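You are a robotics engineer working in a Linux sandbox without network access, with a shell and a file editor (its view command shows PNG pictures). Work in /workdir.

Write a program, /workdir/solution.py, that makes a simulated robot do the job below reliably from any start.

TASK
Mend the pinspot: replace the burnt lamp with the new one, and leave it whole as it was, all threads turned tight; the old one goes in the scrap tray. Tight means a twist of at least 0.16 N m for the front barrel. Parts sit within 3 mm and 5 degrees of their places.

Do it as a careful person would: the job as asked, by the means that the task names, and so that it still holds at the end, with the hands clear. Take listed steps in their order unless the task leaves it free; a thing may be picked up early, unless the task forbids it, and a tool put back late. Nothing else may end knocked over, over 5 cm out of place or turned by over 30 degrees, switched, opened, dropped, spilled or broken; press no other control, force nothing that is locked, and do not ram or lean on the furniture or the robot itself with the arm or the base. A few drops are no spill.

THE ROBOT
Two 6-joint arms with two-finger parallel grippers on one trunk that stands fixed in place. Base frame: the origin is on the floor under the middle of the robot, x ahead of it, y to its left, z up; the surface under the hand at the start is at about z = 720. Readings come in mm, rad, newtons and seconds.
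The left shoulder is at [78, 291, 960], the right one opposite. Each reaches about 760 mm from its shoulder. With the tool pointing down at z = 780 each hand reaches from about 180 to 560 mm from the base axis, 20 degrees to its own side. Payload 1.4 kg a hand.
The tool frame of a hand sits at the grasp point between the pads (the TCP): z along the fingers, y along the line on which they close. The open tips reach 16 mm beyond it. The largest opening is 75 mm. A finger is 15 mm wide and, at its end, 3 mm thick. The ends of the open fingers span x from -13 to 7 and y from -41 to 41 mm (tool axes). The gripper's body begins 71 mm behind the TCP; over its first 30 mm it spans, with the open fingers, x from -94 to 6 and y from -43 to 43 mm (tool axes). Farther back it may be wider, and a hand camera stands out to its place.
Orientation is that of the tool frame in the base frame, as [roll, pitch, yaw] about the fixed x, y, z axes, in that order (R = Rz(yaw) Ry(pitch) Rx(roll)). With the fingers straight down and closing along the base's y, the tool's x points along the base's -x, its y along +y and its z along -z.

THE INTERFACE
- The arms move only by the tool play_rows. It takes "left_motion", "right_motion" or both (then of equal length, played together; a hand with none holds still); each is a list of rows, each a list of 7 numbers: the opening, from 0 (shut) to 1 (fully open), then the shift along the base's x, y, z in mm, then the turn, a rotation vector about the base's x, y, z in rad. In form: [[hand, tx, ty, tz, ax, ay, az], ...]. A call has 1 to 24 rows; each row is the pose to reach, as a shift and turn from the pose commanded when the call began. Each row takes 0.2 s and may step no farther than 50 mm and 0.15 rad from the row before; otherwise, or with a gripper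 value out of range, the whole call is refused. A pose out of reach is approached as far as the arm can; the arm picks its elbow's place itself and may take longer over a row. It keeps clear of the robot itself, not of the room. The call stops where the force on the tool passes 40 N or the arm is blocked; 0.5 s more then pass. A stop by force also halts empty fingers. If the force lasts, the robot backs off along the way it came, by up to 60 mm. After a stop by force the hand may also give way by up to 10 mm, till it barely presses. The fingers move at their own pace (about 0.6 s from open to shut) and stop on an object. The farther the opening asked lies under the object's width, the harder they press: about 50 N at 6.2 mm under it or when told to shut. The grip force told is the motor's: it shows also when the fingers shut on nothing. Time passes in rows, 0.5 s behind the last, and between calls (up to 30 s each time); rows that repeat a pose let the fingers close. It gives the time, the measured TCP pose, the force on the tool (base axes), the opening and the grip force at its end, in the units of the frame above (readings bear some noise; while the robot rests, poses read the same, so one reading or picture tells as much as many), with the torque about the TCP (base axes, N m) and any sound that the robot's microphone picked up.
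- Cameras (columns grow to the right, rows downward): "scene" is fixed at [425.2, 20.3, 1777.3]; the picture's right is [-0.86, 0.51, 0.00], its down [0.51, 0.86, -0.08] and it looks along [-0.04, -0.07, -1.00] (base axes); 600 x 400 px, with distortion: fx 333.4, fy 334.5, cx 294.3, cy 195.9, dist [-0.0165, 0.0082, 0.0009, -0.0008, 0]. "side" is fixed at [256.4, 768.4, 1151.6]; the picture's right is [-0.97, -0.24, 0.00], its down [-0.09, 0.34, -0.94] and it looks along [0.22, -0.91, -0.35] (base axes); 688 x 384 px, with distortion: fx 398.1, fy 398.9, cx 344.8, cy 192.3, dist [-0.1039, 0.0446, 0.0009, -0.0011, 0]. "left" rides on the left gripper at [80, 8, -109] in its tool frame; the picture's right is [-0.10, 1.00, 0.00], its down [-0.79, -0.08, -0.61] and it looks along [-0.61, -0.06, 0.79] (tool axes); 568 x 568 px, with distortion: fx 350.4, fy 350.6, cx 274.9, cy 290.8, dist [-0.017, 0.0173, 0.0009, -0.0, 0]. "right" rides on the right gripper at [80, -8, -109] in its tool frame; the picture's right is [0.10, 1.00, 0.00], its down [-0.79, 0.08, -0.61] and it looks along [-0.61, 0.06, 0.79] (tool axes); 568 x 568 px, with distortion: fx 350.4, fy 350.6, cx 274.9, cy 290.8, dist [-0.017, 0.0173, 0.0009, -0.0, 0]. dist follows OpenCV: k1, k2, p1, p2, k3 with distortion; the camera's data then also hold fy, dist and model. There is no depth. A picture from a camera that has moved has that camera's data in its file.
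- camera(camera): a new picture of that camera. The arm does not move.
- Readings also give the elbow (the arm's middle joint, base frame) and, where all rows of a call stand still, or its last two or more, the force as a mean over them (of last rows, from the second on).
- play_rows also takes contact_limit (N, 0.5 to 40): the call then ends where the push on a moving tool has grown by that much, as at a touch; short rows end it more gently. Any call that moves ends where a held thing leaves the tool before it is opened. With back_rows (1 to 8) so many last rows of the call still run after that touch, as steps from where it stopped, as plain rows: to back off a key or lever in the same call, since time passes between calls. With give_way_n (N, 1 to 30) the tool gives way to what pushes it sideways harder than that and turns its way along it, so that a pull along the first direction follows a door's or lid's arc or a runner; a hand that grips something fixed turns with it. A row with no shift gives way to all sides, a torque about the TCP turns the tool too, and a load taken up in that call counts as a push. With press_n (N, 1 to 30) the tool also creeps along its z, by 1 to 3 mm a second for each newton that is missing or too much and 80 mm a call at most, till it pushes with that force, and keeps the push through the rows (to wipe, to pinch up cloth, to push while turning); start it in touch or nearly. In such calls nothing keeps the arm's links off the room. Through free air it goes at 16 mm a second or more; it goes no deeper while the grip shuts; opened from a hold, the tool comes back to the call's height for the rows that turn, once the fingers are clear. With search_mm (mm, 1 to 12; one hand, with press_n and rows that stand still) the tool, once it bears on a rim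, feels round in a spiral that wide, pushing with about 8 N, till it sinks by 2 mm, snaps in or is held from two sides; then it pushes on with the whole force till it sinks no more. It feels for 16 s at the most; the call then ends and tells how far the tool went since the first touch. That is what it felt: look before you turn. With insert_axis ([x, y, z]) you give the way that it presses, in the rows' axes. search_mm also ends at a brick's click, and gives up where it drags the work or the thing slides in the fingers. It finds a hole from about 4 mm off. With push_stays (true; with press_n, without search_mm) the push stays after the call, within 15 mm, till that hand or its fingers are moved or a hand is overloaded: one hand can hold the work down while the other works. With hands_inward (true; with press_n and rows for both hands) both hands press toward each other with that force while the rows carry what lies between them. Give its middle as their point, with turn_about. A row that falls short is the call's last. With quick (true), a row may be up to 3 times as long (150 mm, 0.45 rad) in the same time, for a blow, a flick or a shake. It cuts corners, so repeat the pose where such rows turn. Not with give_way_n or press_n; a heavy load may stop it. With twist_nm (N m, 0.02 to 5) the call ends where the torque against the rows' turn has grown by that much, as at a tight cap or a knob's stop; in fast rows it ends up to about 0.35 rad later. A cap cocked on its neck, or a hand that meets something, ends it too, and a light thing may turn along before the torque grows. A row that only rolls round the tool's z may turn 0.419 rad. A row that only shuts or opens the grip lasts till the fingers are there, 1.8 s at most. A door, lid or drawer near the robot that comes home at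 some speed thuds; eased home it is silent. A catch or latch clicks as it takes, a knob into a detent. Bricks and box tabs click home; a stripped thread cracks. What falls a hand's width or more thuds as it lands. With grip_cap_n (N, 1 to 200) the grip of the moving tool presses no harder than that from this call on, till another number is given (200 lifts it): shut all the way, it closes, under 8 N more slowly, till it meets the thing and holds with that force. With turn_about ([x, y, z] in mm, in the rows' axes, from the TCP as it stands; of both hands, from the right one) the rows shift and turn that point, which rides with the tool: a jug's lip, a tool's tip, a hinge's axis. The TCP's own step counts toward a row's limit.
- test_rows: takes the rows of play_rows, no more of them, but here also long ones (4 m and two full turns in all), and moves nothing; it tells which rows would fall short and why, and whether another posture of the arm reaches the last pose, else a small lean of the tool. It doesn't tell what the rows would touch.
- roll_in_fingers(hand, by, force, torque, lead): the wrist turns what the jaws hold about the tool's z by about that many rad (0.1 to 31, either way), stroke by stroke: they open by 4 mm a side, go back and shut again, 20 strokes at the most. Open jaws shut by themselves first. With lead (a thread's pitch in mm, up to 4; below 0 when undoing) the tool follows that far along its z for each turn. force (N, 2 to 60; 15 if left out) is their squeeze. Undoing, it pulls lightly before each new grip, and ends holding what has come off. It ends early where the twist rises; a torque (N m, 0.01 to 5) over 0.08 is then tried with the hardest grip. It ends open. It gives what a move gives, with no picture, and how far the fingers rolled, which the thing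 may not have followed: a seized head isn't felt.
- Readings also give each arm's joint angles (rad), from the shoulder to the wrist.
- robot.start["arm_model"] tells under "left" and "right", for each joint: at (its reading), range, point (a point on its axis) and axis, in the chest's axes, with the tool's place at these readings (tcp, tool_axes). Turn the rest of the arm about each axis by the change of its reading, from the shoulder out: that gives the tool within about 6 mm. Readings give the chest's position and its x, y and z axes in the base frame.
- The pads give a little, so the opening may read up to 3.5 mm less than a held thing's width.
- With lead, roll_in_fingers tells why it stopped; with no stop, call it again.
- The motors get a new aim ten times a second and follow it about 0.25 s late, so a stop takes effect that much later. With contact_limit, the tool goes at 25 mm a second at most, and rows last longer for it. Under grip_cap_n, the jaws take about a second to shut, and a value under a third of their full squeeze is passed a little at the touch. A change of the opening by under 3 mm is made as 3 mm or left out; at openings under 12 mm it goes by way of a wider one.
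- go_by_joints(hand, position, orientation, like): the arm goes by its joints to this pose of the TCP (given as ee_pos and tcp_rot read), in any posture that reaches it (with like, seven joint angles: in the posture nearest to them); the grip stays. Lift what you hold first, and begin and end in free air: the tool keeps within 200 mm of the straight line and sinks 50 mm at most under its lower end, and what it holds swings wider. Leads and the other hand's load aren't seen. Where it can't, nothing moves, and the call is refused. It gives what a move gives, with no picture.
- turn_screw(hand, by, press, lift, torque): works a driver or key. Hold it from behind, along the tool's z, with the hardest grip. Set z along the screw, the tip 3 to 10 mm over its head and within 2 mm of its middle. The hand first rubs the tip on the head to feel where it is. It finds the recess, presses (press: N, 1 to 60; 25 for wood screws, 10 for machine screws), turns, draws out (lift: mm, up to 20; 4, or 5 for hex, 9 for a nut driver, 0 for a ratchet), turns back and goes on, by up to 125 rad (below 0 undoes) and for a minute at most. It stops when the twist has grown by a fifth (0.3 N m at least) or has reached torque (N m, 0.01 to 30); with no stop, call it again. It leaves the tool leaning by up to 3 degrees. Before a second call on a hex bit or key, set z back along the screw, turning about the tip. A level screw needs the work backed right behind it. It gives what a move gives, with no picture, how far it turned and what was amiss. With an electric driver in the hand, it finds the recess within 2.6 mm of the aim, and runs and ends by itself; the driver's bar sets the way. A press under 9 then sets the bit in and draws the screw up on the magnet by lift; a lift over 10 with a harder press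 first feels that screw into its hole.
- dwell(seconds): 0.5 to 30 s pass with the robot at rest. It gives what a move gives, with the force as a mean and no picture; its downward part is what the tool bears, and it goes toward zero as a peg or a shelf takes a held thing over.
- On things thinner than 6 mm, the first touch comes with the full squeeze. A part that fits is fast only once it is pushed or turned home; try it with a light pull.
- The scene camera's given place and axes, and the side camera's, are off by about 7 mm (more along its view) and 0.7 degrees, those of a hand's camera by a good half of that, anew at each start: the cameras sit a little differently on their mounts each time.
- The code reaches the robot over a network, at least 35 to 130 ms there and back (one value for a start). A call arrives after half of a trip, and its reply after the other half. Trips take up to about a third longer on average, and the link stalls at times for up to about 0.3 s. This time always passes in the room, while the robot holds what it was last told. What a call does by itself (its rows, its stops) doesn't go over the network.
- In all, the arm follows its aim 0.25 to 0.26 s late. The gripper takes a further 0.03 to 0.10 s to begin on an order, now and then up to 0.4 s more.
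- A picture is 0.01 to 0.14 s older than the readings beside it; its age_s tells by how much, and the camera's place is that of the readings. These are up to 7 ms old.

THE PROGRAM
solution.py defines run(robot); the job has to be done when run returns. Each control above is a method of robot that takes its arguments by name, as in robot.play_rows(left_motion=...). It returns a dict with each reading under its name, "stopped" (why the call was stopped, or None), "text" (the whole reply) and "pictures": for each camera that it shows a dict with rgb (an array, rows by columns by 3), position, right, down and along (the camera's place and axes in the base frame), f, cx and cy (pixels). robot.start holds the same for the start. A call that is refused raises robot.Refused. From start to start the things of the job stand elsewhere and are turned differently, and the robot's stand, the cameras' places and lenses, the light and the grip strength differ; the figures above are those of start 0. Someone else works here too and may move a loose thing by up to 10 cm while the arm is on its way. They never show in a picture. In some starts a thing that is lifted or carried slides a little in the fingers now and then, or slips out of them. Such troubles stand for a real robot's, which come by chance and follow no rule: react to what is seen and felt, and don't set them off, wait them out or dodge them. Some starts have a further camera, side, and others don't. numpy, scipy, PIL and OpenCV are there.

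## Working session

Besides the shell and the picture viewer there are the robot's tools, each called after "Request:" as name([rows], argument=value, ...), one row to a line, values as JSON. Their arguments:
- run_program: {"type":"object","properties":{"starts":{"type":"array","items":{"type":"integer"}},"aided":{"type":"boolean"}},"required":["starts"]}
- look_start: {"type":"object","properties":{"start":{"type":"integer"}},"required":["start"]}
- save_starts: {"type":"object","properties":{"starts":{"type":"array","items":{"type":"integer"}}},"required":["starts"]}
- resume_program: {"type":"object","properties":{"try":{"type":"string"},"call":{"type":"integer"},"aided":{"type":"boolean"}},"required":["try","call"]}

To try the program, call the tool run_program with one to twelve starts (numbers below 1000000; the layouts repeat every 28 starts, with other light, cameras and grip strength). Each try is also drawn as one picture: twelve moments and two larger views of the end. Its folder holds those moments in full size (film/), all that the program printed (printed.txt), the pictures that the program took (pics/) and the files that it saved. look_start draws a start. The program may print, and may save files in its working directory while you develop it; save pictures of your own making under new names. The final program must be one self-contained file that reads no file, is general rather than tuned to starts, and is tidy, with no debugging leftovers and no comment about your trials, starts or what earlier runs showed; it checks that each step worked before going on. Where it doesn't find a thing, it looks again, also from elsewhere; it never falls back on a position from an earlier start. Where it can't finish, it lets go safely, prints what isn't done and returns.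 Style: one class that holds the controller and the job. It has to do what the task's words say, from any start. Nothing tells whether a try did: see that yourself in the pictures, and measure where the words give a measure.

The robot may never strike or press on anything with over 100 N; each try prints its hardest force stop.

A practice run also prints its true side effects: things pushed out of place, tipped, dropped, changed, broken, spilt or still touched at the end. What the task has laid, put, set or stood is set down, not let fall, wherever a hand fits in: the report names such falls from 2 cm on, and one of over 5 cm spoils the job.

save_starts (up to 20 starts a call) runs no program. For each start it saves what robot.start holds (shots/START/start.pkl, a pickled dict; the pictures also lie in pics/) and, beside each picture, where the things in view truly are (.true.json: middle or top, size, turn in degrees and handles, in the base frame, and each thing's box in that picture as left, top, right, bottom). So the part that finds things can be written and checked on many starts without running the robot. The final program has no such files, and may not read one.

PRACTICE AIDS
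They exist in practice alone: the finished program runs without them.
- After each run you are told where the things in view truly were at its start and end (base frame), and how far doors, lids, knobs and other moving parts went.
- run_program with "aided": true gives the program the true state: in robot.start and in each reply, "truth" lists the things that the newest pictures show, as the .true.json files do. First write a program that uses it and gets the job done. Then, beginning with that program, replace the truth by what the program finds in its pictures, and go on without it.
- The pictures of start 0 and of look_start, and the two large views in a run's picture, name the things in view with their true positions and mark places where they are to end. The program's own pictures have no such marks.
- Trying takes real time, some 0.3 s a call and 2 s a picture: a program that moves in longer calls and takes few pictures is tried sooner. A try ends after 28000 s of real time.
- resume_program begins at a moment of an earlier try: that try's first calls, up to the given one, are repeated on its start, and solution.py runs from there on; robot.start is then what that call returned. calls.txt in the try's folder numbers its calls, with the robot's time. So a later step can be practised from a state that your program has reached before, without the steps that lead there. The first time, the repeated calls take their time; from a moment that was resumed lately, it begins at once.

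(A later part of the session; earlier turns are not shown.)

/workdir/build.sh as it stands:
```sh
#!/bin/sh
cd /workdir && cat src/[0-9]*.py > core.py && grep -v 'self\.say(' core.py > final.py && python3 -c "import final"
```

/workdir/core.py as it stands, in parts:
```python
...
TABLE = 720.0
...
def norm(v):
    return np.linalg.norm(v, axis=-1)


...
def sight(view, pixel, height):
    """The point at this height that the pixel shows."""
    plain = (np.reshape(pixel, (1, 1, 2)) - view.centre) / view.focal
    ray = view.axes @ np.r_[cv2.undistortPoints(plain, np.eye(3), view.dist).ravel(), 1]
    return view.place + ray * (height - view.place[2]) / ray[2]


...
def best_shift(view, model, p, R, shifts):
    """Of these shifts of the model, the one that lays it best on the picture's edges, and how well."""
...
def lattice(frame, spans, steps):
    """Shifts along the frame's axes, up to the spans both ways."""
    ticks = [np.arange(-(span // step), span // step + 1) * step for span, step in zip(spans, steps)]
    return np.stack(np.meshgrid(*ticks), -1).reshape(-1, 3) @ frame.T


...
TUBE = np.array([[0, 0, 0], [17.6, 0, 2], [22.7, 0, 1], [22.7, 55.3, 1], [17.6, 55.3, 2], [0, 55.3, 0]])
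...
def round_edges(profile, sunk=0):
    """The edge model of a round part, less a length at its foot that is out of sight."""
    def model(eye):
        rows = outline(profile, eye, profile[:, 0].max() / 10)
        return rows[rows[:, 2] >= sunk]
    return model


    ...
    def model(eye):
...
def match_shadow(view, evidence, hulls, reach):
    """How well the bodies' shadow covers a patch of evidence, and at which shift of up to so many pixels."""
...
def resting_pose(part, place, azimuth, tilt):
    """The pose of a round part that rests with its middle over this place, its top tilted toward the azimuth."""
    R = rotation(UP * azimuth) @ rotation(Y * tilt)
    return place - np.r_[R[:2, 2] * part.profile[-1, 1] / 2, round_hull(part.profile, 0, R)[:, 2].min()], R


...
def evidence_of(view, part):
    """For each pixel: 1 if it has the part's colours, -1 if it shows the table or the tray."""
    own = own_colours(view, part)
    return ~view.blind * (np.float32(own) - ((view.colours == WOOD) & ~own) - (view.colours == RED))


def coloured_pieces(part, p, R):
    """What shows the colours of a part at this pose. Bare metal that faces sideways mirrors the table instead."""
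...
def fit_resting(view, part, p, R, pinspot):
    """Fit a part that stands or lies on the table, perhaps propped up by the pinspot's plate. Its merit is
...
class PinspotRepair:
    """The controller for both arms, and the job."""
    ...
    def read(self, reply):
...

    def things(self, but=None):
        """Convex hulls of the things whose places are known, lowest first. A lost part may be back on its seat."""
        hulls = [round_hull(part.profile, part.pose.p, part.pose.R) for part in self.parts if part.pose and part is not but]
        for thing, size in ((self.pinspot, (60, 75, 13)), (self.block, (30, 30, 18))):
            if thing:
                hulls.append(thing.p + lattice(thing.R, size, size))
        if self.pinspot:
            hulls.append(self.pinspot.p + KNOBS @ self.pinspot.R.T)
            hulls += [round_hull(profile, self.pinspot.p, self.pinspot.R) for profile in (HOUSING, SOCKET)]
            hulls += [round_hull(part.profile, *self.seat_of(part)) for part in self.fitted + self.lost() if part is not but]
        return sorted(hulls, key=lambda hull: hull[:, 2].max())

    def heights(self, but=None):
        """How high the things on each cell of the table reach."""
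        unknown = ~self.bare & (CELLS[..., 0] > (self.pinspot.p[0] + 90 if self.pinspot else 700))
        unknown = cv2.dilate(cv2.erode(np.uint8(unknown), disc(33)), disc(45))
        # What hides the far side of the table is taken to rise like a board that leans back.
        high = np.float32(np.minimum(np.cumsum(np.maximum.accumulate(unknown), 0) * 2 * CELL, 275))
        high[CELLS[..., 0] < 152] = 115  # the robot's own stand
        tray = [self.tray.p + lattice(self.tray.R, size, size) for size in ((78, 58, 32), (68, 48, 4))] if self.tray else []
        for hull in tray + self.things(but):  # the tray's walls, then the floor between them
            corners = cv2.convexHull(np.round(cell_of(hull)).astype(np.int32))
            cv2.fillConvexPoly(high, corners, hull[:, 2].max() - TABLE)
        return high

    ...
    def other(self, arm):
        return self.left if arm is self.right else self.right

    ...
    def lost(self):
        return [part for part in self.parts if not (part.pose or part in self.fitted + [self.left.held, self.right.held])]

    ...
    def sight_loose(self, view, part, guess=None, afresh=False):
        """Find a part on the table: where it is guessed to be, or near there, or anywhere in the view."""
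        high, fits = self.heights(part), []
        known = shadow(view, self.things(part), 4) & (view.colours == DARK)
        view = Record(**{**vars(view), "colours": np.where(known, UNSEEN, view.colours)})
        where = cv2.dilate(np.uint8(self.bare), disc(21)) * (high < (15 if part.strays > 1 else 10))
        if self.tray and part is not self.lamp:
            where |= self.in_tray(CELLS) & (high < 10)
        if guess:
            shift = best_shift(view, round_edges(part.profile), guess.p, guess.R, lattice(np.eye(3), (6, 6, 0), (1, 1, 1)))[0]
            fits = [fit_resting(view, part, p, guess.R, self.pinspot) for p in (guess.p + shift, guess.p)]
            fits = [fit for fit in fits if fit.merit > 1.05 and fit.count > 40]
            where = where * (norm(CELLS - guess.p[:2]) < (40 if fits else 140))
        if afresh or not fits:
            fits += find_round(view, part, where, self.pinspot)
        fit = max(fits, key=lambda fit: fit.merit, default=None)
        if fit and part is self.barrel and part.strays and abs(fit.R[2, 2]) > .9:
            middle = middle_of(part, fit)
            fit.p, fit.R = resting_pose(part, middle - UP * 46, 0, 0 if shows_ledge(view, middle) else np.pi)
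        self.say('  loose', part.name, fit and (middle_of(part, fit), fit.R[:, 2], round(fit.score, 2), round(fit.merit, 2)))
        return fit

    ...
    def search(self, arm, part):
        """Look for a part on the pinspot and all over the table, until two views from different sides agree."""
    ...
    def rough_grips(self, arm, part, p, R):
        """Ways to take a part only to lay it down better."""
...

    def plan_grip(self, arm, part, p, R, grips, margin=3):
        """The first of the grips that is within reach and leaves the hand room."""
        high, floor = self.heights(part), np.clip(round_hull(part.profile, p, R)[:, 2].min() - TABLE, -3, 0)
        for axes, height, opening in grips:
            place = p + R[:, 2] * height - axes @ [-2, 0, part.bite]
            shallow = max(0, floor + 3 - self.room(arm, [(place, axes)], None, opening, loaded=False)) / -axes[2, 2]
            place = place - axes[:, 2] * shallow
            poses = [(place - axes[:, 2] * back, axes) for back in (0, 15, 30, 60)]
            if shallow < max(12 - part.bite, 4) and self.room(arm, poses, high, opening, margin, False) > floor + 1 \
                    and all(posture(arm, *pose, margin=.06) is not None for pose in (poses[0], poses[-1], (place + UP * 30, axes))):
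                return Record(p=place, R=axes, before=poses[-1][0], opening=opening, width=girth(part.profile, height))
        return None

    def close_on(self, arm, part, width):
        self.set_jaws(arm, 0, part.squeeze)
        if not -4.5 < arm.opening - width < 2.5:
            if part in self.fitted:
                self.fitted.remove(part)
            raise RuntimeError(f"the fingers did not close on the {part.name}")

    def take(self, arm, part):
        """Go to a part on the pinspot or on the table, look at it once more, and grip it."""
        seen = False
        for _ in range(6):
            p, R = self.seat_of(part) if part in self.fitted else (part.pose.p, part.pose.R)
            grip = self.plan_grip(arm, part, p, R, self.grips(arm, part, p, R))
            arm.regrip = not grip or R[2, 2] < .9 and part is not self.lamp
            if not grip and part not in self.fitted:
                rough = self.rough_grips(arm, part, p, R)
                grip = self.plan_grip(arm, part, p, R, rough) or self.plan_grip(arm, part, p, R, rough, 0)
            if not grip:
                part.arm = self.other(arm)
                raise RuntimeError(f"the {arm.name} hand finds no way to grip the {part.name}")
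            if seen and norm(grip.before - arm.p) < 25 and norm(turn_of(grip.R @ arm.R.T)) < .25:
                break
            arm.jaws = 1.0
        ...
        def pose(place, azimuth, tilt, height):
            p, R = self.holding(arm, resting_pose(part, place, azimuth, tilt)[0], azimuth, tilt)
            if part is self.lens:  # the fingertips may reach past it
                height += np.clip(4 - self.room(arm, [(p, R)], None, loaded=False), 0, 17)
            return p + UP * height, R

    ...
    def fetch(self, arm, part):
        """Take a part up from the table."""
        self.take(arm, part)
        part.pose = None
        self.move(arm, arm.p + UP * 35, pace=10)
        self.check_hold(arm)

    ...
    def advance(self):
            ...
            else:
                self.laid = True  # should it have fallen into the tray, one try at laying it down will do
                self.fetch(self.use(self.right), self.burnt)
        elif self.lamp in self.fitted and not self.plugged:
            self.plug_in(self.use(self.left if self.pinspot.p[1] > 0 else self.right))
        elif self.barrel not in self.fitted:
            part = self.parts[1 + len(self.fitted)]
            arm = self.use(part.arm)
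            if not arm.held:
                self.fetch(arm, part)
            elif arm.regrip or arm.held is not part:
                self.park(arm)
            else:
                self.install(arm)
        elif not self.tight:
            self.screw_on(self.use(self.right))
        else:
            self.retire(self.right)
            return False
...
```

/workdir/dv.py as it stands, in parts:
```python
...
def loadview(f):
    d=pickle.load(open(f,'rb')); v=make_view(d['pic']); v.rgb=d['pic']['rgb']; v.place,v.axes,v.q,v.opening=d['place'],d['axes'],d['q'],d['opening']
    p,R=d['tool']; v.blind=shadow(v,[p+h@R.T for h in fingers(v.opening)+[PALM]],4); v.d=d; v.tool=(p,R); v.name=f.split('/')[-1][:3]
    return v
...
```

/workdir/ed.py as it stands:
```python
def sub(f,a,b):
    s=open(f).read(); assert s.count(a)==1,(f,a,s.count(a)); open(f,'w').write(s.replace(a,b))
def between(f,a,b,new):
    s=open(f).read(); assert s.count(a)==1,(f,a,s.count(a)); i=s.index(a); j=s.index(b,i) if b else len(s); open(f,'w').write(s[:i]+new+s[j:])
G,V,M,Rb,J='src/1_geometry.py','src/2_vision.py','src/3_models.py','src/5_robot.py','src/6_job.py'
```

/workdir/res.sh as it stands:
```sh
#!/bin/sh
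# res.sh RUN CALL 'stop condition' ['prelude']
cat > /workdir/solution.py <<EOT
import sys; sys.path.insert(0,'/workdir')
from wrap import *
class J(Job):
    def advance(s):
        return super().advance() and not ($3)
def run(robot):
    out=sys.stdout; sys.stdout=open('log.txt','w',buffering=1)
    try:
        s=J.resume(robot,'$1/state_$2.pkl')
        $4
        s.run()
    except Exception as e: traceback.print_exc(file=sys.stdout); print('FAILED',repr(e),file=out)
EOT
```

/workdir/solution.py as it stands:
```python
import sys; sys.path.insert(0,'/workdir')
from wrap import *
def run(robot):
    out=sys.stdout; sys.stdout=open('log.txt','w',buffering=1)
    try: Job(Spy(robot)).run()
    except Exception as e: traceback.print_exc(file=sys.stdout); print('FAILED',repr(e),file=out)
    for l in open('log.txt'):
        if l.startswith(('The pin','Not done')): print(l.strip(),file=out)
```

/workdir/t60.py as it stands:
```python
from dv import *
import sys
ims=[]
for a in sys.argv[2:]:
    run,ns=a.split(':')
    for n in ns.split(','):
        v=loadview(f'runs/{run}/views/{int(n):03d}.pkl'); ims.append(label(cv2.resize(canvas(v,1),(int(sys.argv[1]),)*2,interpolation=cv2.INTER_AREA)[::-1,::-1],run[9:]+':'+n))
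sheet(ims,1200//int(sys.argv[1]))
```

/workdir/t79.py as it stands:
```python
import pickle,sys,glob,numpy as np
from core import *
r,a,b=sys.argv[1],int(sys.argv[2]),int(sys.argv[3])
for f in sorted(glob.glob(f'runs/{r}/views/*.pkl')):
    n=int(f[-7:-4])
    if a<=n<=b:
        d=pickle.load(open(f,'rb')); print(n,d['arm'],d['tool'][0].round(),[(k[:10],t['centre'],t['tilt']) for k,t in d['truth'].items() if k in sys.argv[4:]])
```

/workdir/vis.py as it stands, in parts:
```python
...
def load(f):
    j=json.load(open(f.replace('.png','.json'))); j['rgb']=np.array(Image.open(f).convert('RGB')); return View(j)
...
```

```bash
cd /workdir; sed -n '/^def resting_pose/,$p' src/3_models.py
```

```text
def resting_pose(part, place, azimuth, tilt):
    """The pose of a round part that rests with its middle over this place, its top tilted toward the azimuth."""
    R = rotation(UP * azimuth) @ rotation(Y * tilt)
    return place - np.r_[R[:2, 2] * part.profile[-1, 1] / 2, round_hull(part.profile, 0, R)[:, 2].min()], R


def own_colours(view, part):
    """The pixels that have the part's colours. What a bright rim encloses goes with it."""
    own = np.isin(view.colours, part.colours)
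    return own if DARK in part.colours else binary_fill_holes(own)


def evidence_of(view, part):
    """For each pixel: 1 if it has the part's colours, -1 if it shows the table or the tray."""
    own = own_colours(view, part)
    return ~view.blind * (np.float32(own) - ((view.colours == WOOD) & ~own) - (view.colours == RED))


def coloured_pieces(part, p, R):
    """What shows the colours of a part at this pose. Bare metal that faces sideways mirrors the table instead."""
    if part.profile is STACK or part.profile is TUBE and R[2, 2] > .7:
        return round_pieces(np.maximum(part.profile, [0, 55, 0]), p, R)
    if part.name == "new lamp" and R[2, 2] < -.7:
        return round_pieces(np.minimum(LAMP, [8, 1, 0]), p, R)
    return round_pieces(part.profile, p, R)


def colour_share(view, part, p, R):
    """How much of what is in sight of a part at this pose has its colours."""
    seen = own_colours(view, part)[shadow(view, coloured_pieces(part, p, R)) & ~view.blind]
    return seen.sum() / max(len(seen), 100)


def middle_of(part, pose):
    return pose.p + pose.R[:, 2] * part.profile[-1, 1] / 2


def shows_ledge(view, middle):
    """Is a standing barrel the right way up? Only its top has a ledge inside, which is lighter than the wall."""
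    far = middle + 20.8 * RING[RING @ level(heading(middle - view.place)) > .4]
    ledge, wall = (np.median(pick(view.grey, project(view, far + UP * height))) for height in (36, 42))
    return ledge > 1.5 * wall + 2


def fit_resting(view, part, p, R, pinspot):
    """Fit a part that stands or lies on the table, perhaps propped up by the pinspot's plate. Its merit is
    how well edges and colours bear it out."""
    spine = p + np.linspace(.1, .9, 5)[:, None] * part.profile[-1, 1] * R[:, 2]
    prop = 12 * int((abs((spine - pinspot.p) @ pinspot.R[:, :2]) < [60, 75]).all(1).any())
    prior = trust([6, 6, 2.5 + prop / 2], [.3, .3 + prop * (abs(R[2, 2]) < .9), 12], rotation(UP * heading(R[:, 2])))
    model = round_edges(part.profile)
    fit = fit_pose([(view, model)], p, R, prior, (9, 6) * bool(prop) + (6, 4, 3, 2, 2))
    edges = min(fit.score, fit.count / .6 / len(model((view.place - fit.p) @ fit.R)))
    colour = match_shadow(view, evidence_of(view, part), coloured_pieces(part, fit.p, fit.R), 0)[0]
    fit.merit = (edges + colour) * (edges > .3 and colour > .3 and -10 < fit.p[2] - p[2] < 10 + prop)
    return fit


def find_round(view, part, where, pinspot):
    """Search these cells of the table for a round part, standing or lying: first by colour, then by its edges."""
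    evidence, found = evidence_of(view, part), []
    for tilt in part.tilts:
        poses = [resting_pose(part, UP * TABLE, yaw * DEG, tilt) for yaw in range(0, 360, 20 if 0 < tilt < np.pi else 360)]
        patches = [np.vstack(coloured_pieces(part, *pose)) for pose in poses]
        extent, height = np.ptp(patches[0], axis=0), patches[0][:, 2].mean()
        laid, size = from_above(view, height, evidence), extent.max()
        for i in peaks(where * (ring_mean(laid, 0, extent[1] / 2) - ring_mean(laid, .7 * size, .7 * size + 12)), .35, 6, .7 * size):
            place, guesses = np.r_[CELLS[i], height], []
            for (p, R), patch in zip(poses, patches):
                p = p + place - patch.mean(0)
                merit, shift = match_shadow(view, evidence, coloured_pieces(part, p, R), int(size / 2 * view.focal[0] / norm(p - view.place)))
                guesses.append((merit, p + sight(view, project(view, place) + shift, height) - place, R))
            found += [fit_resting(view, part, p, R, pinspot) for merit, p, R in sorted(guesses, key=lambda guess: -guess[0])[:3] if merit > .35]
    return [fit for fit in found if fit.merit > .95]
```

```bash
cd /workdir; sed -n 1,40p src/3_models.py | cut -c1-170; cat > t80.py <<'E'
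import re,glob,sys
n=0
for r in sorted(glob.glob('runs/0[5-7]*_start*')):
    try: L=open(r+'/log.txt').read().split('\n')
    except: continue
    if not L[0].startswith('[') or int(re.match(r'\[(\d+)',L[0]).group(1))>60 or any('PRACTICE' in l for l in L): continue
    n+=1; ev=[]; prev=None
    for i,l in enumerate(L):
        nxt=next((x for x in L[i:] if ' state ' in x),''); st=next((x for x in L[i::-1] if ' state ' in x),'')
        held=re.findall(r"held \[(.*?)\]",st+nxt); held=[h.replace('None','').strip(', ')[1:8] for h in held if h!='None, None']
        ph='in' if 'scrapped True' in st else 'out'
        if 'SLID' in l: ev.append(f"{held[:1]}{ph}:{re.search(r'grasp .*?\[(.*?)\]',l).group(1).split()[::2]}".replace("'",""))
        if 'slipped' in l or 'left the tool' in l: ev.append('OUT-'+ph+':'+l[13:22])
    if ev: print(r[5:],*ev)
print(n)
E
python3 t80.py | cut -c1-200
```

```text
# ---------------------------------------------------------------- the shapes of things

# Corners of a finger in tool axes, y counted outward from its pad.
FINGER = np.array([[5.4, 0, 15.9], [-8, 0, 15.1], [-38.6, .5, -28], [8, 1.6, 13.2], [8.2, 6.3, -14.3],
                   [8.5, 18.8, -44.6], [8.5, 22, -64], [-64, 0, -64], [-64, 22, -64]])
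PALM = np.array([[9, y, z] for y in (-48, 0, 48) for z in (-58, -110)], float)

# Profiles of the round parts, and the heights at which they sit on the pinspot.
LAMP = np.array([[0, 0, 0], [8, 0, 1], [8, 20, 1], [13.4, 26.8, 1], [17.05, 35.8, 1], [17.05, 46.7, 1], [0, 46.7, 0]])
STACK = np.array([[0, 0, 0], [22.7, 0, 1], [22.7, 55.3, 2], [22.7, 67.4, 1], [21.5, 68.6, 1], [0, 68.6, 0]])
TUBE = np.array([[0, 0, 0], [17.6, 0, 2], [22.7, 0, 1], [22.7, 55.3, 1], [17.6, 55.3, 2], [0, 55.3, 0]])
LENS = np.array([[0, 0, 0], [17.2, 0, 2], [17.2, 6.7, 0], [22.5, 6.7, 1], [22.5, 19.2, 1], [21.7, 20, 1], [18, 20, 2], [0, 20, 0]])
BARREL = np.array([[0, 0, 0], [27.4, 0, 1], [28.05, .7, 1], [28.05, 91.3, 1], [27.4, 92, 1], [0, 92, 0]])
SOCKET = np.array([[0, 59, 0], [28, 59, 0], [28, 60, 0], [23, 60, 2], [23, 69.3, 1], [17.4, 69.3, 0], [17.4, 75.6, 1],
                   [8.65, 75.6, 2], [0, 75.6, 0]])
HOUSING = np.array([[0, 12, 0], [31, 12, 0], [31, 59, 0], [0, 59, 0]])
KNOBS = np.array([[x, y, z] for x in (-16, 16) for y in (-47, 47) for z in (12, 52)], float)
SOCKET_TOP = 75.6
LAMP_LIES = 75.5 * DEG  # the tilt of a lamp on its side
RING = np.array([level(angle) for angle in np.arange(24) * np.pi / 12])


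def fingers(opening):
    return [FINGER * [1, side, 1] + Y * side * opening / 2 for side in (-1, 1)]


def finger_edges(opening, origin):
    rows = []
    for side, (tip, heel, root, nail, joint, knuckle, *_) in zip((-1, 1), fingers(opening)):
        rows += [line(nail, joint, Y * side, BRIGHTER, 12), line(joint, knuckle, Y * side, BRIGHTER, 12),
                 line(.7 * tip + .3 * nail, .3 * tip + .7 * nail, UP, BRIGHTER, 3)]
        if opening > 50:
            rows += [line(tip, heel, -Y * side, BRIGHTER, 6), line(heel, root, -Y * side, BRIGHTER, 16)]
    rows = np.vstack(rows)
    rows[:, :3] -= origin + .05 * rows[:, 6:9]
    return lambda eye: rows


def plate_edges(eye):
056_start43 [front b]out:[18.9, 38.3]
056_start45 [new lam]in:[40.1, 7.]
056_start46 [burnt l]out:[30.7, 32.4]
056_start49 [burnt l]out:[26.5, 26.2] [new lam]in:[33.3, 22.9]
056_start50 [burnt l]out:[30.3, 32.3]
056_start52 [front b]out:[20.1, 42.6] [burnt l]out:[24.8, 31.5]
060_start57 [new lam]in:[-1.2, 14.7] OUT-in:right arm [front b]in:[58.5, -21.7]
060_start58 [burnt l]out:[28., 34.]
060_start59 [burnt l]out:[32.6, 30.9]
060_start60 [burnt l]out:[30., 29.8]
060_start61 [filter ]out:[48.2, 73.6] OUT-out:lens tube
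060_start62 [burnt l]out:[30.3, 28.1]
060_start63 [burnt l]out:[29.3, 29.7] OUT-in:left arm 
060_start65 [front b]out:[38.3, 43.1] [burnt l]out:[28.7, 33.3]
068_start80 OUT-out:right arm OUT-out:front bar
068_start81 [front b]out:[26., 39.]
068_start82 [burnt l]out:[31.3, 31.4]
068_start83 [burnt l]out:[30.7, 33.2]
068_start85 [new lam]in:[5.9, 12.5]
068_start86 [front b]out:[35.6, 66.7] [tube wi]in:[23.1, 49.1] [front b]in:[38.1, 78.] [front b]in:[32., 80.9]
068_start88 [burnt l]out:[29.2, 31.1]
068_start90 [burnt l]out:[29., 33.3] [tube wi]in:[21.2, 39.1]Traceback (most recent call last):
  File "/workdir/t80.py", line 6, in <module>
    if not L[0].startswith('[') or int(re.match(r'\[(\d+)',L[0]).group(1))>60 or any('PRACTICE' in l for l in L): continue
                                       ^^^^^^^^^^^^^^^^^^^^^^^^^^^^^^^
AttributeError: 'NoneType' object has no attribute 'group'
```

```bash
cd /workdir; python3 t60.py 400 076_start131:329,339,350
```

```text
(no output)
```

View /workdir/v/a.png

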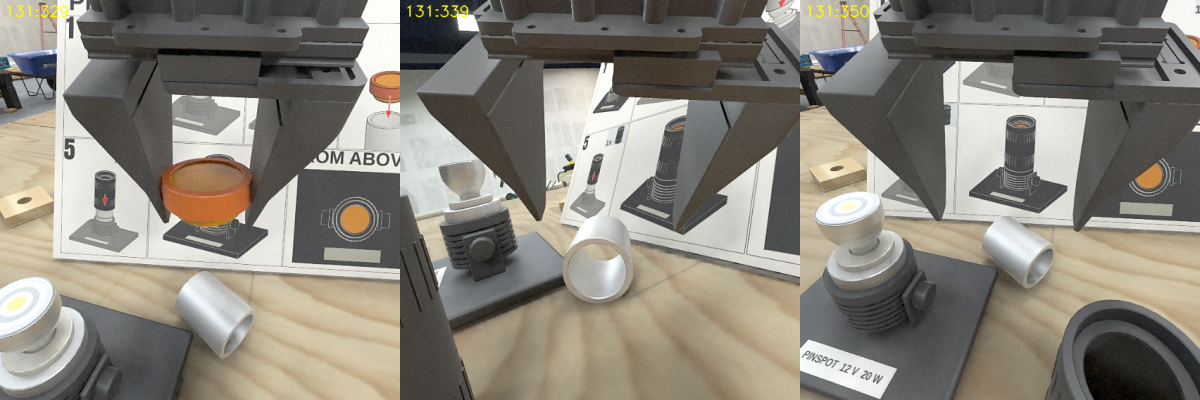

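```bash
cd /workdir; sed -i 's/if not L\[0\].startswith(.\[.) or/if not re.match(r"\\[\\d+",L[0]) or/' t80.py; python3 t80.py | tail -n +23 | cut -c1-200; cat > t81.py <<'E'
import pickle,sys
from dv import *
from core import *
np.set_printoptions(precision=1,suppress=True,linewidth=200)
r=sys.argv[1]
for a in sys.argv[2:]:
    st,n=a.split(':')
    d=pickle.load(open(f'runs/{r}/state_{st}.pkl','rb'))[1]; s=PinspotRepair.__new__(PinspotRepair); s.__dict__.update(d)
    v=loadview(f'runs/{r}/views/{n}.pkl'); part=s.tube; g=part.pose
    shift = best_shift(v, round_edges(part.profile), g.p, g.R, lattice(np.eye(3), (6, 6, 0), (1, 1, 1)))[0]
    for p in (g.p+shift,g.p):
        f=fit_resting(v,part,p,g.R,s.pinspot); model=round_edges(part.profile)
        print(a,(f.p-g.p),round(f.score,2),f.count,len(model((v.place-f.p)@f.R)),'colour',round(match_shadow(v,evidence_of(v,part),coloured_pieces(part,f.p,f.R),0)[0],2),round(f.merit,2))
E
python3 t81.py 076_start131 337:339 350:352 363:365 388:390; grep -n -A14 "^def match_shadow" src/*.py | cut -d- -f3-
```

```text
072_start80 [filter ]out:[39.9, 82.2] OUT-out:lens tube
072_start92 [new lam]in:[-49.5, 39.3]
072_start99 [filter ]out:[41.1, 64.4] OUT-out:lens tube
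075_start12136 [new lam]in:[-34.5, 24.]
075_start3127 [burnt l]out:[32., 32.2]
075_start4128 [burnt l]out:[26.8, 30.]
075_start6130 OUT-out:lens tube
075_start8132 [front b]out:[25.7, 38.7]
076_start126 [burnt l]out:[29.2, 33.6]
076_start129 [front b]out:[23.6, 39.6]
076_start130 [burnt l]out:[28.9, 31.2]
076_start131 [burnt l]out:[28.9, 33.3] OUT-in:lens tube
076_start133 OUT-in:lens tube
076_start134 [burnt l]out:[29.5, 31.7]
076_start137 OUT-out:lens tube [filter ]out:[7.8, 23.5] [lens tu]in:[24.8, 33.1] [front b]in:[48.9, 72.2]
75
337:339 [-1.4  2.2  2. ] 0.63 101 160 colour 0.31 0.94
337:339 [-1.3  1.3  2. ] 0.5 80 160 colour 0.3 0.8
350:352 [-1.4  1.   0.5] 0.72 115 160 colour 0.3 1.02
350:352 [-1.4  1.   0.5] 0.71 114 160 colour 0.3 1.02
363:365 [-0.8 -0.2  1.3] 0.66 105 160 colour 0.31 0.97
363:365 [-0.8 -0.2  1.3] 0.66 105 160 colour 0.31 0.96
388:390 [-1.2  1.   1. ] 0.67 107 160 colour 0.31 0.98
388:390 [-1.2  0.9  1. ] 0.7 112 160 colour 0.31 1.01
src/3_models.py:179:def match_shadow(view, evidence, hulls, reach):
    """How well the bodies' shadow covers a patch of evidence, and at which shift of up to so many pixels."""
    inner = shadow(view, hulls)
    if inner.sum() < 50:
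        return -1.0, np.zeros(2)
    grow = int(2 + np.sqrt(inner.sum()) / 10)
    outer = cv2.dilate(inner.astype(np.uint8), np.ones((2 * grow + 1,) * 2, np.uint8))
    x, y, w, h = cv2.boundingRect(outer)
    inner, border = inner[y:y + h, x:x + w], ((outer > 0) & ~inner)[y:y + h, x:x + w]
    patch = np.pad(evidence, reach)[y:y + h + 2 * reach, x:x + w + 2 * reach]
    merits = cv2.matchTemplate(patch, np.float32(inner / inner.sum() - border / max(border.sum(), 1)), cv2.TM_CCORR) / 2
    _, merit, _, at = cv2.minMaxLoc(merits)
    return merit, np.array(at) - reach
```

```bash
cd /workdir; python3 - <<'E'
from ed import *
sub(M,"""    edges = min(fit.score, fit.count / .6 / len(model((view.place - fit.p) @ fit.R)))
""","""    fit.edges = min(fit.score, fit.count / .6 / len(model((view.place - fit.p) @ fit.R))) * (-10 < fit.p[2] - p[2] < 10 + prop)
""")
sub(M,"""    fit.merit = (edges + colour) * (edges > .3 and colour > .3 and -10 < fit.p[2] - p[2] < 10 + prop)
""","""    fit.merit = (fit.edges + colour) * (fit.edges > .3 and colour > .3)
""")
sub(J,"fits = [fit for fit in fits if fit.merit > 1.05 and fit.count > 40]","fits = [fit for fit in fits if (fit.merit > 1.05 or fit.edges > .55) and fit.count > 40]")
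E
./build.sh
cat > t82.py <<'E'
# how strong are edges at a guess where no part is?
import pickle,sys,glob,random
from dv import *
from core import *
random.seed(1); out=[]
for r in sorted(glob.glob('runs/07[256]_*')):
    st=sorted(glob.glob(r+'/state_*.pkl'),key=lambda f:int(f.split('_')[-1][:-4]))
    d=pickle.load(open(st[3],'rb'))[1]; s=PinspotRepair.__new__(PinspotRepair); s.__dict__.update(d)
    ns=[int(l[1:].split()[0]) for l in open(r+'/log.txt') if ' loose ' in l and 'None' not in l]
    for n in random.sample(ns,3):
        v=loadview(f'{r}/views/{n:03d}.pkl'); raw=pickle.load(open(f'{r}/views/{n:03d}.pkl','rb'))
        for part in (s.tube,s.barrel,s.lamp,s.lens,s.stack):
            c=sight(v,np.array([random.uniform(120,450),random.uniform(60,280)]),TABLE)
            if norm(c-v.place)>420 or min(norm(np.array(t['centre'])[:2]-c[:2]) for t in raw['truth'].values())<60: continue
            p,R=resting_pose(part,c,random.uniform(0,6.3),random.choice(part.tilts))
            shift = best_shift(v, round_edges(part.profile), p, R, lattice(np.eye(3), (6, 6, 0), (1, 1, 1)))[0]
            f=fit_resting(v,part,p+shift,R,s.pinspot)
            out.append((round(f.edges*(f.count>40),2),part.name,r[-8:],n,c[:2].round()))
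print(len(out)); print(*sorted(out,key=lambda x:-x[0])[:8],sep='\n')
E
python3 t82.py; ./res.sh 076_start131 337 'False'
```

```text
305
(np.float64(0.34), 'lens tube', 'tart8132', 191, array([465., -28.]))
(np.float64(0.33), 'lens tube', '_start96', 187, array([444.,  31.]))
(np.float64(0.28), 'lens tube', '_start80', 335, array([376.,  10.]))
(np.float64(0.0), 'filter lens', 'start100', 177, array([ 299., -106.]))
(np.float64(0.0), 'tube with the lens', 'start100', 177, array([ 304., -150.]))
(np.float64(0.0), 'front barrel', 'start100', 43, array([438.,  97.]))
(np.float64(0.0), 'new lamp', 'start100', 43, array([571., 217.]))
(np.float64(0.0), 'filter lens', 'start100', 43, array([439., 145.]))
```

Request:
resume_program(try="076_start131", call=337, aided=true)

```text
start 131: the program ran to its end; ended at 961 s after 112 calls; force stops 0; side effects: none; picture: runs/077_start131/film.png
truly, at the start (base frame, mm): amber filter lens middle [505.0, -120.0, 848.0], turned -90.0 degrees; new lamp middle [439.0, 115.0, 734.0], turned -162.0 degrees; front barrel middle [505.0, -120.0, 826.0], turned -90.0 degrees; scrap tray top [448.0, -441.0, 724.0], turned -113.0 degrees; pinspot body middle [505.0, -120.0, 758.0], turned -90.0 degrees; scrap tray middle [448.0, -441.0, 736.0], turned -113.0 degrees
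truly, at the end (base frame, mm): lens tube middle [381.0, -227.0, 742.0], turned -61.0 degrees; amber filter lens middle [365.0, -185.0, 730.0], turned -83.0 degrees; new lamp middle [505.0, -120.0, 804.0], turned 92.0 degrees; front barrel middle [473.0, -278.0, 766.0], turned -91.0 degrees; burnt lamp middle [455.0, -430.0, 738.0], turned 144.0 degrees; scrap tray top [447.0, -441.0, 724.0], turned -114.0 degrees; scrap tray middle [447.0, -441.0, 736.0], turned -114.0 degrees; pinspot body middle [505.0, -120.0, 758.0], turned -90.0 degrees
```

```bash
cd /workdir; cut -c1-170 runs/077_start131/log.txt | grep -v '\] $' | head -70
```

```text
[339 t698 c2]   loose lens tube (array([ 573.3, -211.9,  741.6]), array([ 0.5,  0.9, -0. ]), 0.71, np.float64(1.02))
[344 t707 c2]   at grip [-0.5  0.7  0.8]
[346 t711 c2] state ['new lamp'] held [None, 'lens tube'] scrapped True tight False
[351 t729 c6]   at spot [ 2.1 -0.6  0.6]
[355 t734 c7]   loose lens tube None
[355 t734 c7] state ['new lamp'] held [None, None] scrapped True tight False
[358 t743 c8]   fell back? 0.28 44 -1.0 1.0
[360 t747 c9]   loose lens tube (array([ 595.5, -340.2,  737.8]), array([ 0.2, -1. , -0. ]), 0.66, np.float64(1.09))
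[362 t753 c10]   loose lens tube (array([ 592.3, -340. ,  740.2]), array([ 0.2, -1. , -0. ]), 0.81, np.float64(1.48))
[362 t753 c11] state ['new lamp'] held [None, None] scrapped True tight False
[364 t759 c11]   loose lens tube (array([ 591. , -339.6,  740.3]), array([ 0.2, -1. , -0. ]), 0.68, np.float64(1.42))
[369 t768 c12]   at grip [ 1.3 -0.6  1.2]
[371 t772 c12] state ['new lamp'] held [None, 'lens tube'] scrapped True tight False
[377 t793 c14]   at spot [ 2.6 -0.  -1.3]
[381 t798 c14]   loose lens tube (array([365.1, -96. , 740.9]), array([-0.6,  0.8, -0. ]), 0.69, np.float64(1.58))
[381 t798 c14] state ['new lamp'] held [None, None] scrapped True tight False
[383 t802 c15]   loose lens tube (array([365. , -97.5, 743.2]), array([-0.6,  0.8, -0. ]), 0.7, np.float64(1.58))
[386 t809 c15]   at grip [0.5 0.8 0.8]
[388 t814 c15] state ['new lamp'] held [None, 'lens tube'] scrapped True tight False
[393 t830 c17]   at spot [6.9 0.6 0.6]
[397 t835 c17]   loose lens tube (array([ 370.3, -284.3,  747.1]), array([-0., -0.,  1.]), 0.83, np.float64(1.35))
[397 t835 c17] state ['new lamp'] held [None, None] scrapped True tight False
[399 t839 c17]   loose lens tube (array([ 369.2, -285. ,  745.9]), array([-0.,  0.,  1.]), 0.69, np.float64(1.45))
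[402 t846 c17]   at grip [0.  0.4 0.2]
[404 t850 c17] state ['new lamp'] held [None, 'lens tube'] scrapped True tight False
     405 heard thud
Setback: the right arm was stopped in row 10 (right hand): the held thing left the tool; the commanded pose is now the measured one.
[408 t857 c18]   fell back? 0.31 50 -0.2 1.0
[410 t860 c20]   loose lens tube (array([ 374.4, -231.1,  737.8]), array([-0.9, -0.5, -0. ]), 0.74, np.float64(1.5))
[412 t865 c21]   loose lens tube (array([ 373.6, -231.8,  738.1]), array([-0.9, -0.5,  0. ]), 0.63, np.float64(1.36))
[412 t865 c21] state ['new lamp'] held [None, None] scrapped True tight False
Setback: the right hand finds no way to grip the lens tube.
Setback: the left hand finds no way to grip the lens tube.
Setback: the right hand finds no way to grip the lens tube.
Setback: the left hand finds no way to grip the lens tube.
Setback: the right hand finds no way to grip the lens tube.
Setback: the left hand finds no way to grip the lens tube.
Setback: the right hand finds no way to grip the lens tube.
Setback: the left hand finds no way to grip the lens tube.
Setback: the right hand finds no way to grip the lens tube.
Setback: the left hand finds no way to grip the lens tube.
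Not done: putting tube and lens back, screwing the front barrel on tight.
```

```bash
cd /workdir; grep -n -A6 "^class Record" src/*.py | cut -d- -f3-; grep -n "things(\|heights(" src/*.py | cut -c1-140 | grep -v "heights()"; python3 - <<'E'
from ed import *
sub(Rb,"def things(self, but=None):","def things(self, *but):")
sub(Rb,"for part in self.parts if part.pose and part is not but]","for part in self.parts if part.pose and part not in but]")
sub(Rb,"for part in self.fitted + self.lost() if part is not but]","for part in self.fitted + self.lost() if part not in but]")
sub(Rb,"def heights(self, but=None):","def heights(self, *but):")
sub(Rb,"tray + self.things(but):","tray + self.things(*but):")
sub(J,"def plan_grip(self, arm, part, p, R, grips, margin=3):","def plan_grip(self, arm, part, p, R, grips, margin=3, without=None):")
sub(J,"high, floor = self.heights(part), np.clip","high, floor = self.heights(part, without), np.clip")
sub(J,"""            arm.regrip = not grip or R[2, 2] < .9 and part is not self.lamp
""","""            if not grip and part is self.tube and R[2, 2] < .9:  # its two ends are alike
                p, R = p + R[:, 2] * TUBE[-1, 1], R * [1, -1, -1]
                grip = self.plan_grip(arm, part, p, R, self.grips(arm, part, p, R))
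            arm.regrip = not grip or R[2, 2] < .9 and part is not self.lamp
""")
sub(J,"""    def close_on(self, arm, part, width):""","""    def in_the_way(self, arm, part):
        \"\"\"The loose part that has to be moved before the hand has room to grip this one, if there is such.\"\"\"
        p, R = part.pose.p, part.pose.R
        grips = self.grips(arm, part, p, R) + self.rough_grips(arm, part, p, R)
        near = [other for other in self.parts[1:] if other is not part and other.pose and norm(other.pose.p - p) < 180]
        if near and not self.plan_grip(arm, part, p, R, grips, 0):
            return next((other for other in near if self.plan_grip(arm, part, p, R, grips, 0, other)), None)
        return None

    def close_on(self, arm, part, width):""")
sub(J,"""            if not arm.held:
                self.fetch(arm, part)
""","""            if not arm.held:
                self.fetch(arm, self.in_the_way(arm, part) or part)
""")
E
./build.sh; ./res.sh 077_start131 412 'False'; tail -5 runs/077_start131/calls.txt
```

```text
src/5_robot.py:148:    def things(self, but=None):
src/5_robot.py:160:    def heights(self, but=None):
src/5_robot.py:168:        for hull in tray + self.things(but):  # the tray's walls, then the floor between them
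src/6_job.py:79:        high, fits = self.heights(part), []
src/6_job.py:80:        known = shadow(view, self.things(part), 4) & (view.colours == DARK)
src/6_job.py:176:        high, floor = self.heights(part), np.clip(round_hull(part.profile, p, R)[:, 2].min() - TABLE, -3, 0)
src/6_job.py:261:        part, high = arm.held, self.heights(arm.held)
445 957.2 s play_rows
446 958.0 s play_rows
447 959.0 s play_rows
448 960.0 s play_rows
449 960.8 s play_rows
```

Request:
resume_program(try="077_start131", call=412, aided=true)

```text
start 131: the program ran to its end; ended at 1881 s after 451 calls; force stops 0; side effects: none; picture: runs/078_start131/film.png
truly, at the start (base frame, mm): amber filter lens middle [505.0, -120.0, 848.0], turned -90.0 degrees; new lamp middle [439.0, 115.0, 734.0], turned -162.0 degrees; front barrel middle [505.0, -120.0, 826.0], turned -90.0 degrees; scrap tray top [448.0, -441.0, 724.0], turned -113.0 degrees; pinspot body middle [505.0, -120.0, 758.0], turned -90.0 degrees; scrap tray middle [448.0, -441.0, 736.0], turned -113.0 degrees
truly, at the end (base frame, mm): lens tube middle [506.0, -119.0, 817.0], turned 129.0 degrees; amber filter lens middle [506.0, -119.0, 848.0], turned -7.0 degrees; new lamp middle [505.0, -120.0, 804.0], turned 92.0 degrees; front barrel middle [505.0, -120.0, 826.0], turned -71.0 degrees; burnt lamp middle [455.0, -430.0, 738.0], turned 144.0 degrees; scrap tray top [447.0, -441.0, 724.0], turned -114.0 degrees; scrap tray middle [447.0, -441.0, 736.0], turned -114.0 degrees; pinspot body middle [505.0, -120.0, 758.0], turned -90.0 degrees
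```

```bash
cd /workdir; grep -n -B1 -A5 "Record" src/1_geometry.py | head -14; grep -E "Setback|TRUTH|thud|SLID|state|  lens |loose|mended" runs/078_start131/log.txt | sed 's/array//; s/np.float64//; s/scrapped.*//; s/new lamp/L/' | cut -c1-140 | head -70
```

```text
7-from itertools import chain, product
8:from types import SimpleNamespace as Record
9-
10-import cv2
11-import numpy as np
12-from scipy.ndimage import binary_fill_holes, map_coordinates
13-from scipy.optimize import least_squares
[415 t874 c2]   loose filter lens (([ 356.2, -190.7,  729.6]), array([0., 0., 1.]), 0.69, (1.67))
[421 t886 c2] state ['L'] held [None, 'filter lens'] 
[430 t906 c3]   loose filter lens (([ 566.6, -314.9,  736. ]), array([-0., -0.,  1.]), 0.33, (1.09))
[430 t906 c3] state ['L'] held [None, None] 
[432 t912 c5]   loose lens tube None
Setback: the lens tube is not where it was.
[437 t921 c7]   loose lens tube None
[439 t925 c8]   loose lens tube None
[441 t930 c9]   loose lens tube (([540.1, -77.9, 740.3]), array([-0., -0.,  1.]), 0.44, (1.16))
[443 t935 c11]   loose lens tube None
[445 t941 c13]   loose lens tube None
[447 t952 c21]   loose lens tube (([619.1, -45.2, 744.3]), array([-0.2,  1. ,  0. ]), 0.55, (1.01))
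[449 t958 c23]   loose lens tube None
[451 t964 c25]   loose lens tube None
[453 t971 c28]   loose lens tube None
[455 t977 c29]   loose lens tube None
[457 t983 c31]   loose lens tube None
[459 t988 c32]   loose lens tube None
Setback: the lens tube is nowhere in sight.
[465 t1003 c33]   loose lens tube None
[467 t1007 c34]   loose lens tube (([595.3, -24.2, 742.1]), array([-0.2,  1. , -0. ]), 0.61, (1.01))
[469 t1014 c36]   loose lens tube None
[471 t1018 c38]   loose lens tube None
[473 t1024 c40]   loose lens tube None
[475 t1030 c41]   loose lens tube None
[477 t1034 c42]   loose lens tube (([ 525.3, -172.5,  747. ]), array([0., 0., 1.]), 0.34, (1.15))
[479 t1040 c45]   loose lens tube (([ 532.8, -218.2,  737.2]), array([-0.7, -0.7, -0.1]), 0.32, (0.97))
[481 t1047 c47]   loose lens tube None
[483 t1053 c49]   loose lens tube None
[485 t1059 c51]   loose lens tube None
[487 t1066 c52]   loose lens tube None
[489 t1070 c53]   loose lens tube None
Setback: the lens tube is nowhere in sight.
[495 t1082 c55]   loose lens tube None
[497 t1087 c56]   loose lens tube None
[499 t1091 c58]   loose lens tube (([538.9, -80. , 742. ]), array([-0., -0.,  1.]), 0.36, (1.09))
[501 t1097 c60]   loose lens tube None
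[503 t1103 c61]   loose lens tube None
[505 t1113 c67]   loose lens tube None
[507 t1119 c68]   loose lens tube None
[509 t1124 c70]   loose lens tube None
[511 t1130 c71]   loose lens tube None
[513 t1135 c72]   loose lens tube None
Setback: the lens tube is nowhere in sight.
[519 t1150 c74]   loose lens tube None
[521 t1154 c75]   loose lens tube None
[523 t1158 c76]   loose lens tube None
[525 t1163 c78]   loose lens tube (([ 529.2, -182.5,  739.3]), array([0., 0., 1.]), 0.31, (1.18))
[527 t1170 c81]   loose lens tube None
[529 t1177 c85]   loose lens tube None
[531 t1182 c86]   loose lens tube None
[533 t1189 c87]   loose lens tube None
[535 t1193 c88]   loose lens tube None
Setback: the lens tube is nowhere in sight.
[541 t1206 c90]   loose lens tube None
[543 t1210 c91]   loose lens tube None
[545 t1215 c93]   loose lens tube (([541.2, -76.4, 738. ]), array([-0., -0.,  1.]), 0.45, (1.22))
[547 t1220 c95]   loose lens tube None
[549 t1228 c98]   loose lens tube None
[551 t1237 c102]   loose lens tube None
[553 t1242 c104]   loose lens tube None
[555 t1246 c105]   loose lens tube None
[557 t1253 c107]   loose lens tube None
[559 t1258 c108]   loose lens tube None
Setback: the lens tube is nowhere in sight.
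[565 t1272 c109]   loose lens tube None
[567 t1276 c110]   loose lens tube (([594.7, -24.3, 742.4]), array([-0.2,  1. , -0. ]), 0.59, (0.99))
[569 t1283 c112]   loose lens tube None
[571 t1287 c114]   loose lens tube None
[573 t1293 c116]   loose lens tube None
```

```bash
cd /workdir; grep -E "Setback|TRUTH|thud|state|mended" runs/078_start131/log.txt | sed 's/scrapped.*//; s/new lamp/L/' | cut -c1-120 | tail -n +8 | head -24; python3 t79.py 078_start131 415 441 'lens tube' | cut -c1-100; python3 t60.py 300 078_start131:415,432,437,445
```

```text
Setback: the lens tube is nowhere in sight.
Setback: the lens tube is nowhere in sight.
[603 t1366 c132] state ['L'] held [None, None] 
[612 t1388 c133] state ['L'] held [None, 'lens tube'] 
[622 t1413 c135] state ['L'] held [None, None] 
[631 t1431 c136] state ['L'] held [None, 'lens tube'] 
[639 t1448 c137] state ['L'] held [None, None] 
[646 t1464 c137] state ['L'] held [None, 'lens tube'] 
[667 t1500 c139] state ['L', 'lens tube'] held [None, None] 
      676 TRUTH amber filter lens [581.0, -301.0, 730.0] -> [600.0, -298.0, 730.0] tilt 0
Setback: the fingers did not close on the filter lens.
      687 TRUTH amber filter lens [601.0, -297.0, 730.0] -> [515.0, -326.0, 730.0] tilt 0
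Setback: the fingers did not close on the filter lens.
      702 TRUTH front barrel [465.0, -273.0, 766.0] -> [459.0, -263.0, 766.0] tilt 1
[706 t1578 c144] state ['L', 'lens tube'] held [None, 'filter lens'] 
[720 t1604 c146] state ['L', 'lens tube', 'filter lens'] held [None, None] 
[727 t1620 c147] state ['L', 'lens tube', 'filter lens'] held [None, 'front barrel'] 
[752 t1664 c149] state ['L', 'lens tube', 'filter lens', 'front barrel'] held [None, None] 
[862 t1877 c152] state ['L', 'lens tube', 'filter lens', 'front barrel'] held [None, None] 
[863 t1881 c152] state ['L', 'lens tube', 'filter lens', 'front barrel'] held [None, None] 
The pinspot is mended.
415 right [ 351. -168.  785.] [('lens tube', [618.0, -198.0, 743.0], 90)]
424 right [ 570. -306.  789.] [('lens tube', [618.0, -198.0, 743.0], 90)]
430 right [ 557. -319.  791.] [('lens tube', [618.0, -198.0, 743.0], 90)]
432 right [ 364. -240.  804.] [('lens tube', [618.0, -198.0, 743.0], 90)]
435 right [ 425. -147.  892.] [('lens tube', [618.0, -198.0, 743.0], 90)]
437 right [ 306. -151.  948.] [('lens tube', [618.0, -198.0, 743.0], 90)]
439 right [ 250. -318.  951.] [('lens tube', [618.0, -198.0, 743.0], 90)]
441 right [ 429. -295.  951.] [('lens tube', [618.0, -198.0, 743.0], 90)]
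```

View /workdir/v/a.png

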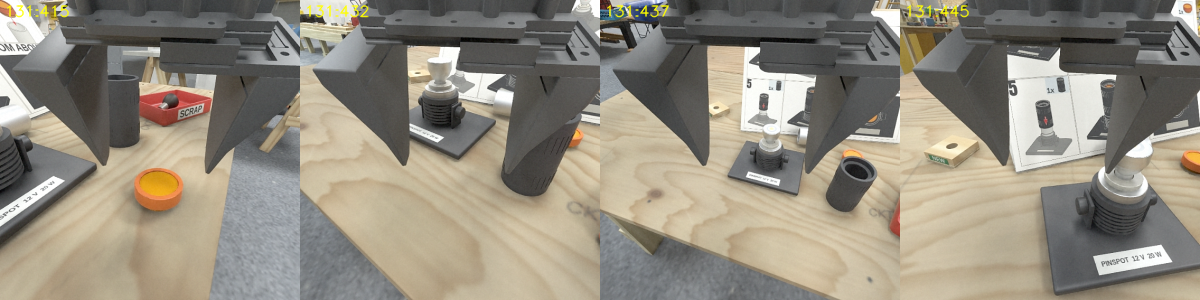

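```bash
cd /workdir; sed -n '/^\[667 /,/^\[706 /p' runs/078_start131/log.txt | grep -v '\] $' | sed 's/array//g; s/np.float64//' | cut -c1-130; echo; sed -n '/^\[507 /,/^\[533 /p' runs/076_start137/log.txt | grep -v '\] $'| sed 's/array//g; s/np.float64//' | cut -c1-130;  python3 t79.py 076_start137 507 533 'amber filter lens' | cut -c1-100; python3 t60.py 300 078_start131:430,669,680 076_start137:510
```

```text
[667 t1500 c139] state ['new lamp', 'lens tube'] held [None, None] scrapped True tight False
[669 t1504 c139]   loose filter lens (([ 561.4, -311.3,  737.6]), ([-0., -0.,  1.]), 0.36, (1.12))
[675 t1515 c140]   at grip [-0.4 -0.9 -0.8]
      676 TRUTH amber filter lens [581.0, -301.0, 730.0] -> [600.0, -298.0, 730.0] tilt 0
Setback: the fingers did not close on the filter lens.
[683 t1531 c141]   loose filter lens (([ 594.9, -301.9,  728.8]), ([-0.,  0.,  1.]), 0.81, (1.78))
[685 t1535 c142]   loose filter lens (([ 594.7, -299.9,  729.3]), ([-0., -0.,  1.]), 0.71, (1.69))
      687 TRUTH amber filter lens [601.0, -297.0, 730.0] -> [515.0, -326.0, 730.0] tilt 0
[687 t1540 c142]   at grip [-0.2  0.1  0.3]
Setback: the fingers did not close on the filter lens.
[695 t1557 c143]   loose filter lens (([ 507.2, -330.5,  728.9]), ([-0., -0.,  1.]), 0.58, (1.35))
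[697 t1562 c144]   loose filter lens (([ 506.9, -330.1,  728.4]), ([-0., -0.,  1.]), 0.7, (1.67))
      702 TRUTH front barrel [465.0, -273.0, 766.0] -> [459.0, -263.0, 766.0] tilt 1
[704 t1574 c144]   at grip [-0.1  1.1  2.1]
[706 t1578 c144] state ['new lamp', 'lens tube'] held [None, 'filter lens'] scrapped True tight False

[507 t1131 c128] state ['new lamp', 'lens tube'] held [None, None] scrapped True tight False
[510 t1139 c128]   loose filter lens (([ 442.4, -153.9,  725.4]), ([-0., -0.,  1.]), 0.81, (1.78))
[515 t1148 c129]   at grip [ 1.   0.6 -0.3]
Setback: the fingers did not close on the filter lens.
[523 t1165 c130]   loose filter lens (([ 490.1, -101.5,  724.8]), ([-0.,  0.,  1.]), 0.76, (1.71))
[525 t1170 c130]   loose filter lens (([488.2, -98.8, 725.7]), ([-0.,  0.,  1.]), 0.74, (1.71))
[531 t1180 c131]   at grip [ 1.   0.3 -0.4]
[533 t1184 c131] state ['new lamp', 'lens tube'] held [None, 'filter lens'] scrapped True tight False
510 right [ 414. -165.  798.] [('amber filt', [445.0, -142.0, 730.0], 0)]
521 right [346.  56. 895.] [('amber filt', [445.0, -142.0, 730.0], 0)]
523 right [ 414. -163.  796.] [('amber filt', [445.0, -142.0, 730.0], 0)]
525 right [ 468. -123.  795.] [('amber filt', [445.0, -142.0, 730.0], 0)]Traceback (most recent call last):
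  File "/workdir/t60.py", line 7, in <module>
    v=loadview(f'runs/{run}/views/{int(n):03d}.pkl'); ims.append(label(cv2.resize(canvas(v,1),(int(sys.argv[1]),)*2,interpolation=cv2.INTER_AREA)[::-1,::-1],run[9:]+':'+n))
  File "/workdir/dv.py", line 33, in loadview
    d=pickle.load(open(f,'rb')); v=make_view(d['pic']); v.rgb=d['pic']['rgb']; v.place,v.axes,v.q,v.opening=d['place'],d['axes'],d['q'],d['opening']
                  ~~~~^^^^^^^^
FileNotFoundError: [Errno 2] No such file or directory: 'runs/078_start131/views/680.pkl'
```

```bash
cd /workdir; sed -n '/^\[58[0-9] /,/^\[612 /p' runs/078_start131/log.txt | grep -v '\] $' | sed 's/array//g; s/np.float64//' | cut -c1-110 | tail -14; python3 t60.py 240 078_start131:439,441,443,445,449,451,453,455,457,459; cat drv2.py; tail -14 drops.txt
```

```text
[585 t1324 c123]   loose lens tube None
[587 t1331 c124]   loose lens tube None
[589 t1335 c125]   loose lens tube None
Setback: the lens tube is nowhere in sight.
[593 t1344 c126]   fell back? 0.3 48 -1.2 1.0
[595 t1347 c127]   loose lens tube None
[597 t1352 c128]   loose lens tube (([ 625.5, -201.9,  740.9]), ([-0.2,  1. ,  0. ]), 0.55, (0.95))
[599 t1358 c129]   loose lens tube None
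[601 t1361 c130]   loose lens tube None
[603 t1366 c132]   loose lens tube (([ 612.3, -200.8,  740.2]), ([-0.2,  1. , -0. ]), 0.68, (1.22))
[603 t1366 c132] state ['new lamp'] held [None, None] scrapped True tight False
[606 t1376 c133]   loose lens tube (([ 611.4, -201.9,  741.7]), ([-0.2,  1. ,  0. ]), 0.72, (1.17))
[610 t1384 c133]   at grip [-0.8 -0.5  1. ]
[612 t1388 c133] state ['new lamp'] held [None, 'lens tube'] scrapped True tight False
import sys; sys.path.insert(0,'/workdir')
from wrap import *
def run(robot):
    out=sys.stdout; sys.stdout=open('log.txt','w',buffering=1)
    k=int(os.getcwd().split('start')[-1]); j=Job(Spy(robot)); j.drop=eval(open('/workdir/drops.txt').read()).get(k)
    try: j.run()
    except Exception as e: traceback.print_exc(file=sys.stdout); print('FAILED',repr(e),file=out)
    for l in open('log.txt'):
        if l.startswith(('The pin','Not done')): print(l.strip(),file=out)
{1:('stack',0,.5),2:('stack',0,.8),3:('stack',1,.3),4:('stack',1,.6),5:('barrel',0,.5),6:('barrel',0,.85),7:('barrel',1,.4),8:('burnt',0,.8),9:('burnt',1,.4),10:('lamp',0,.6)}
```

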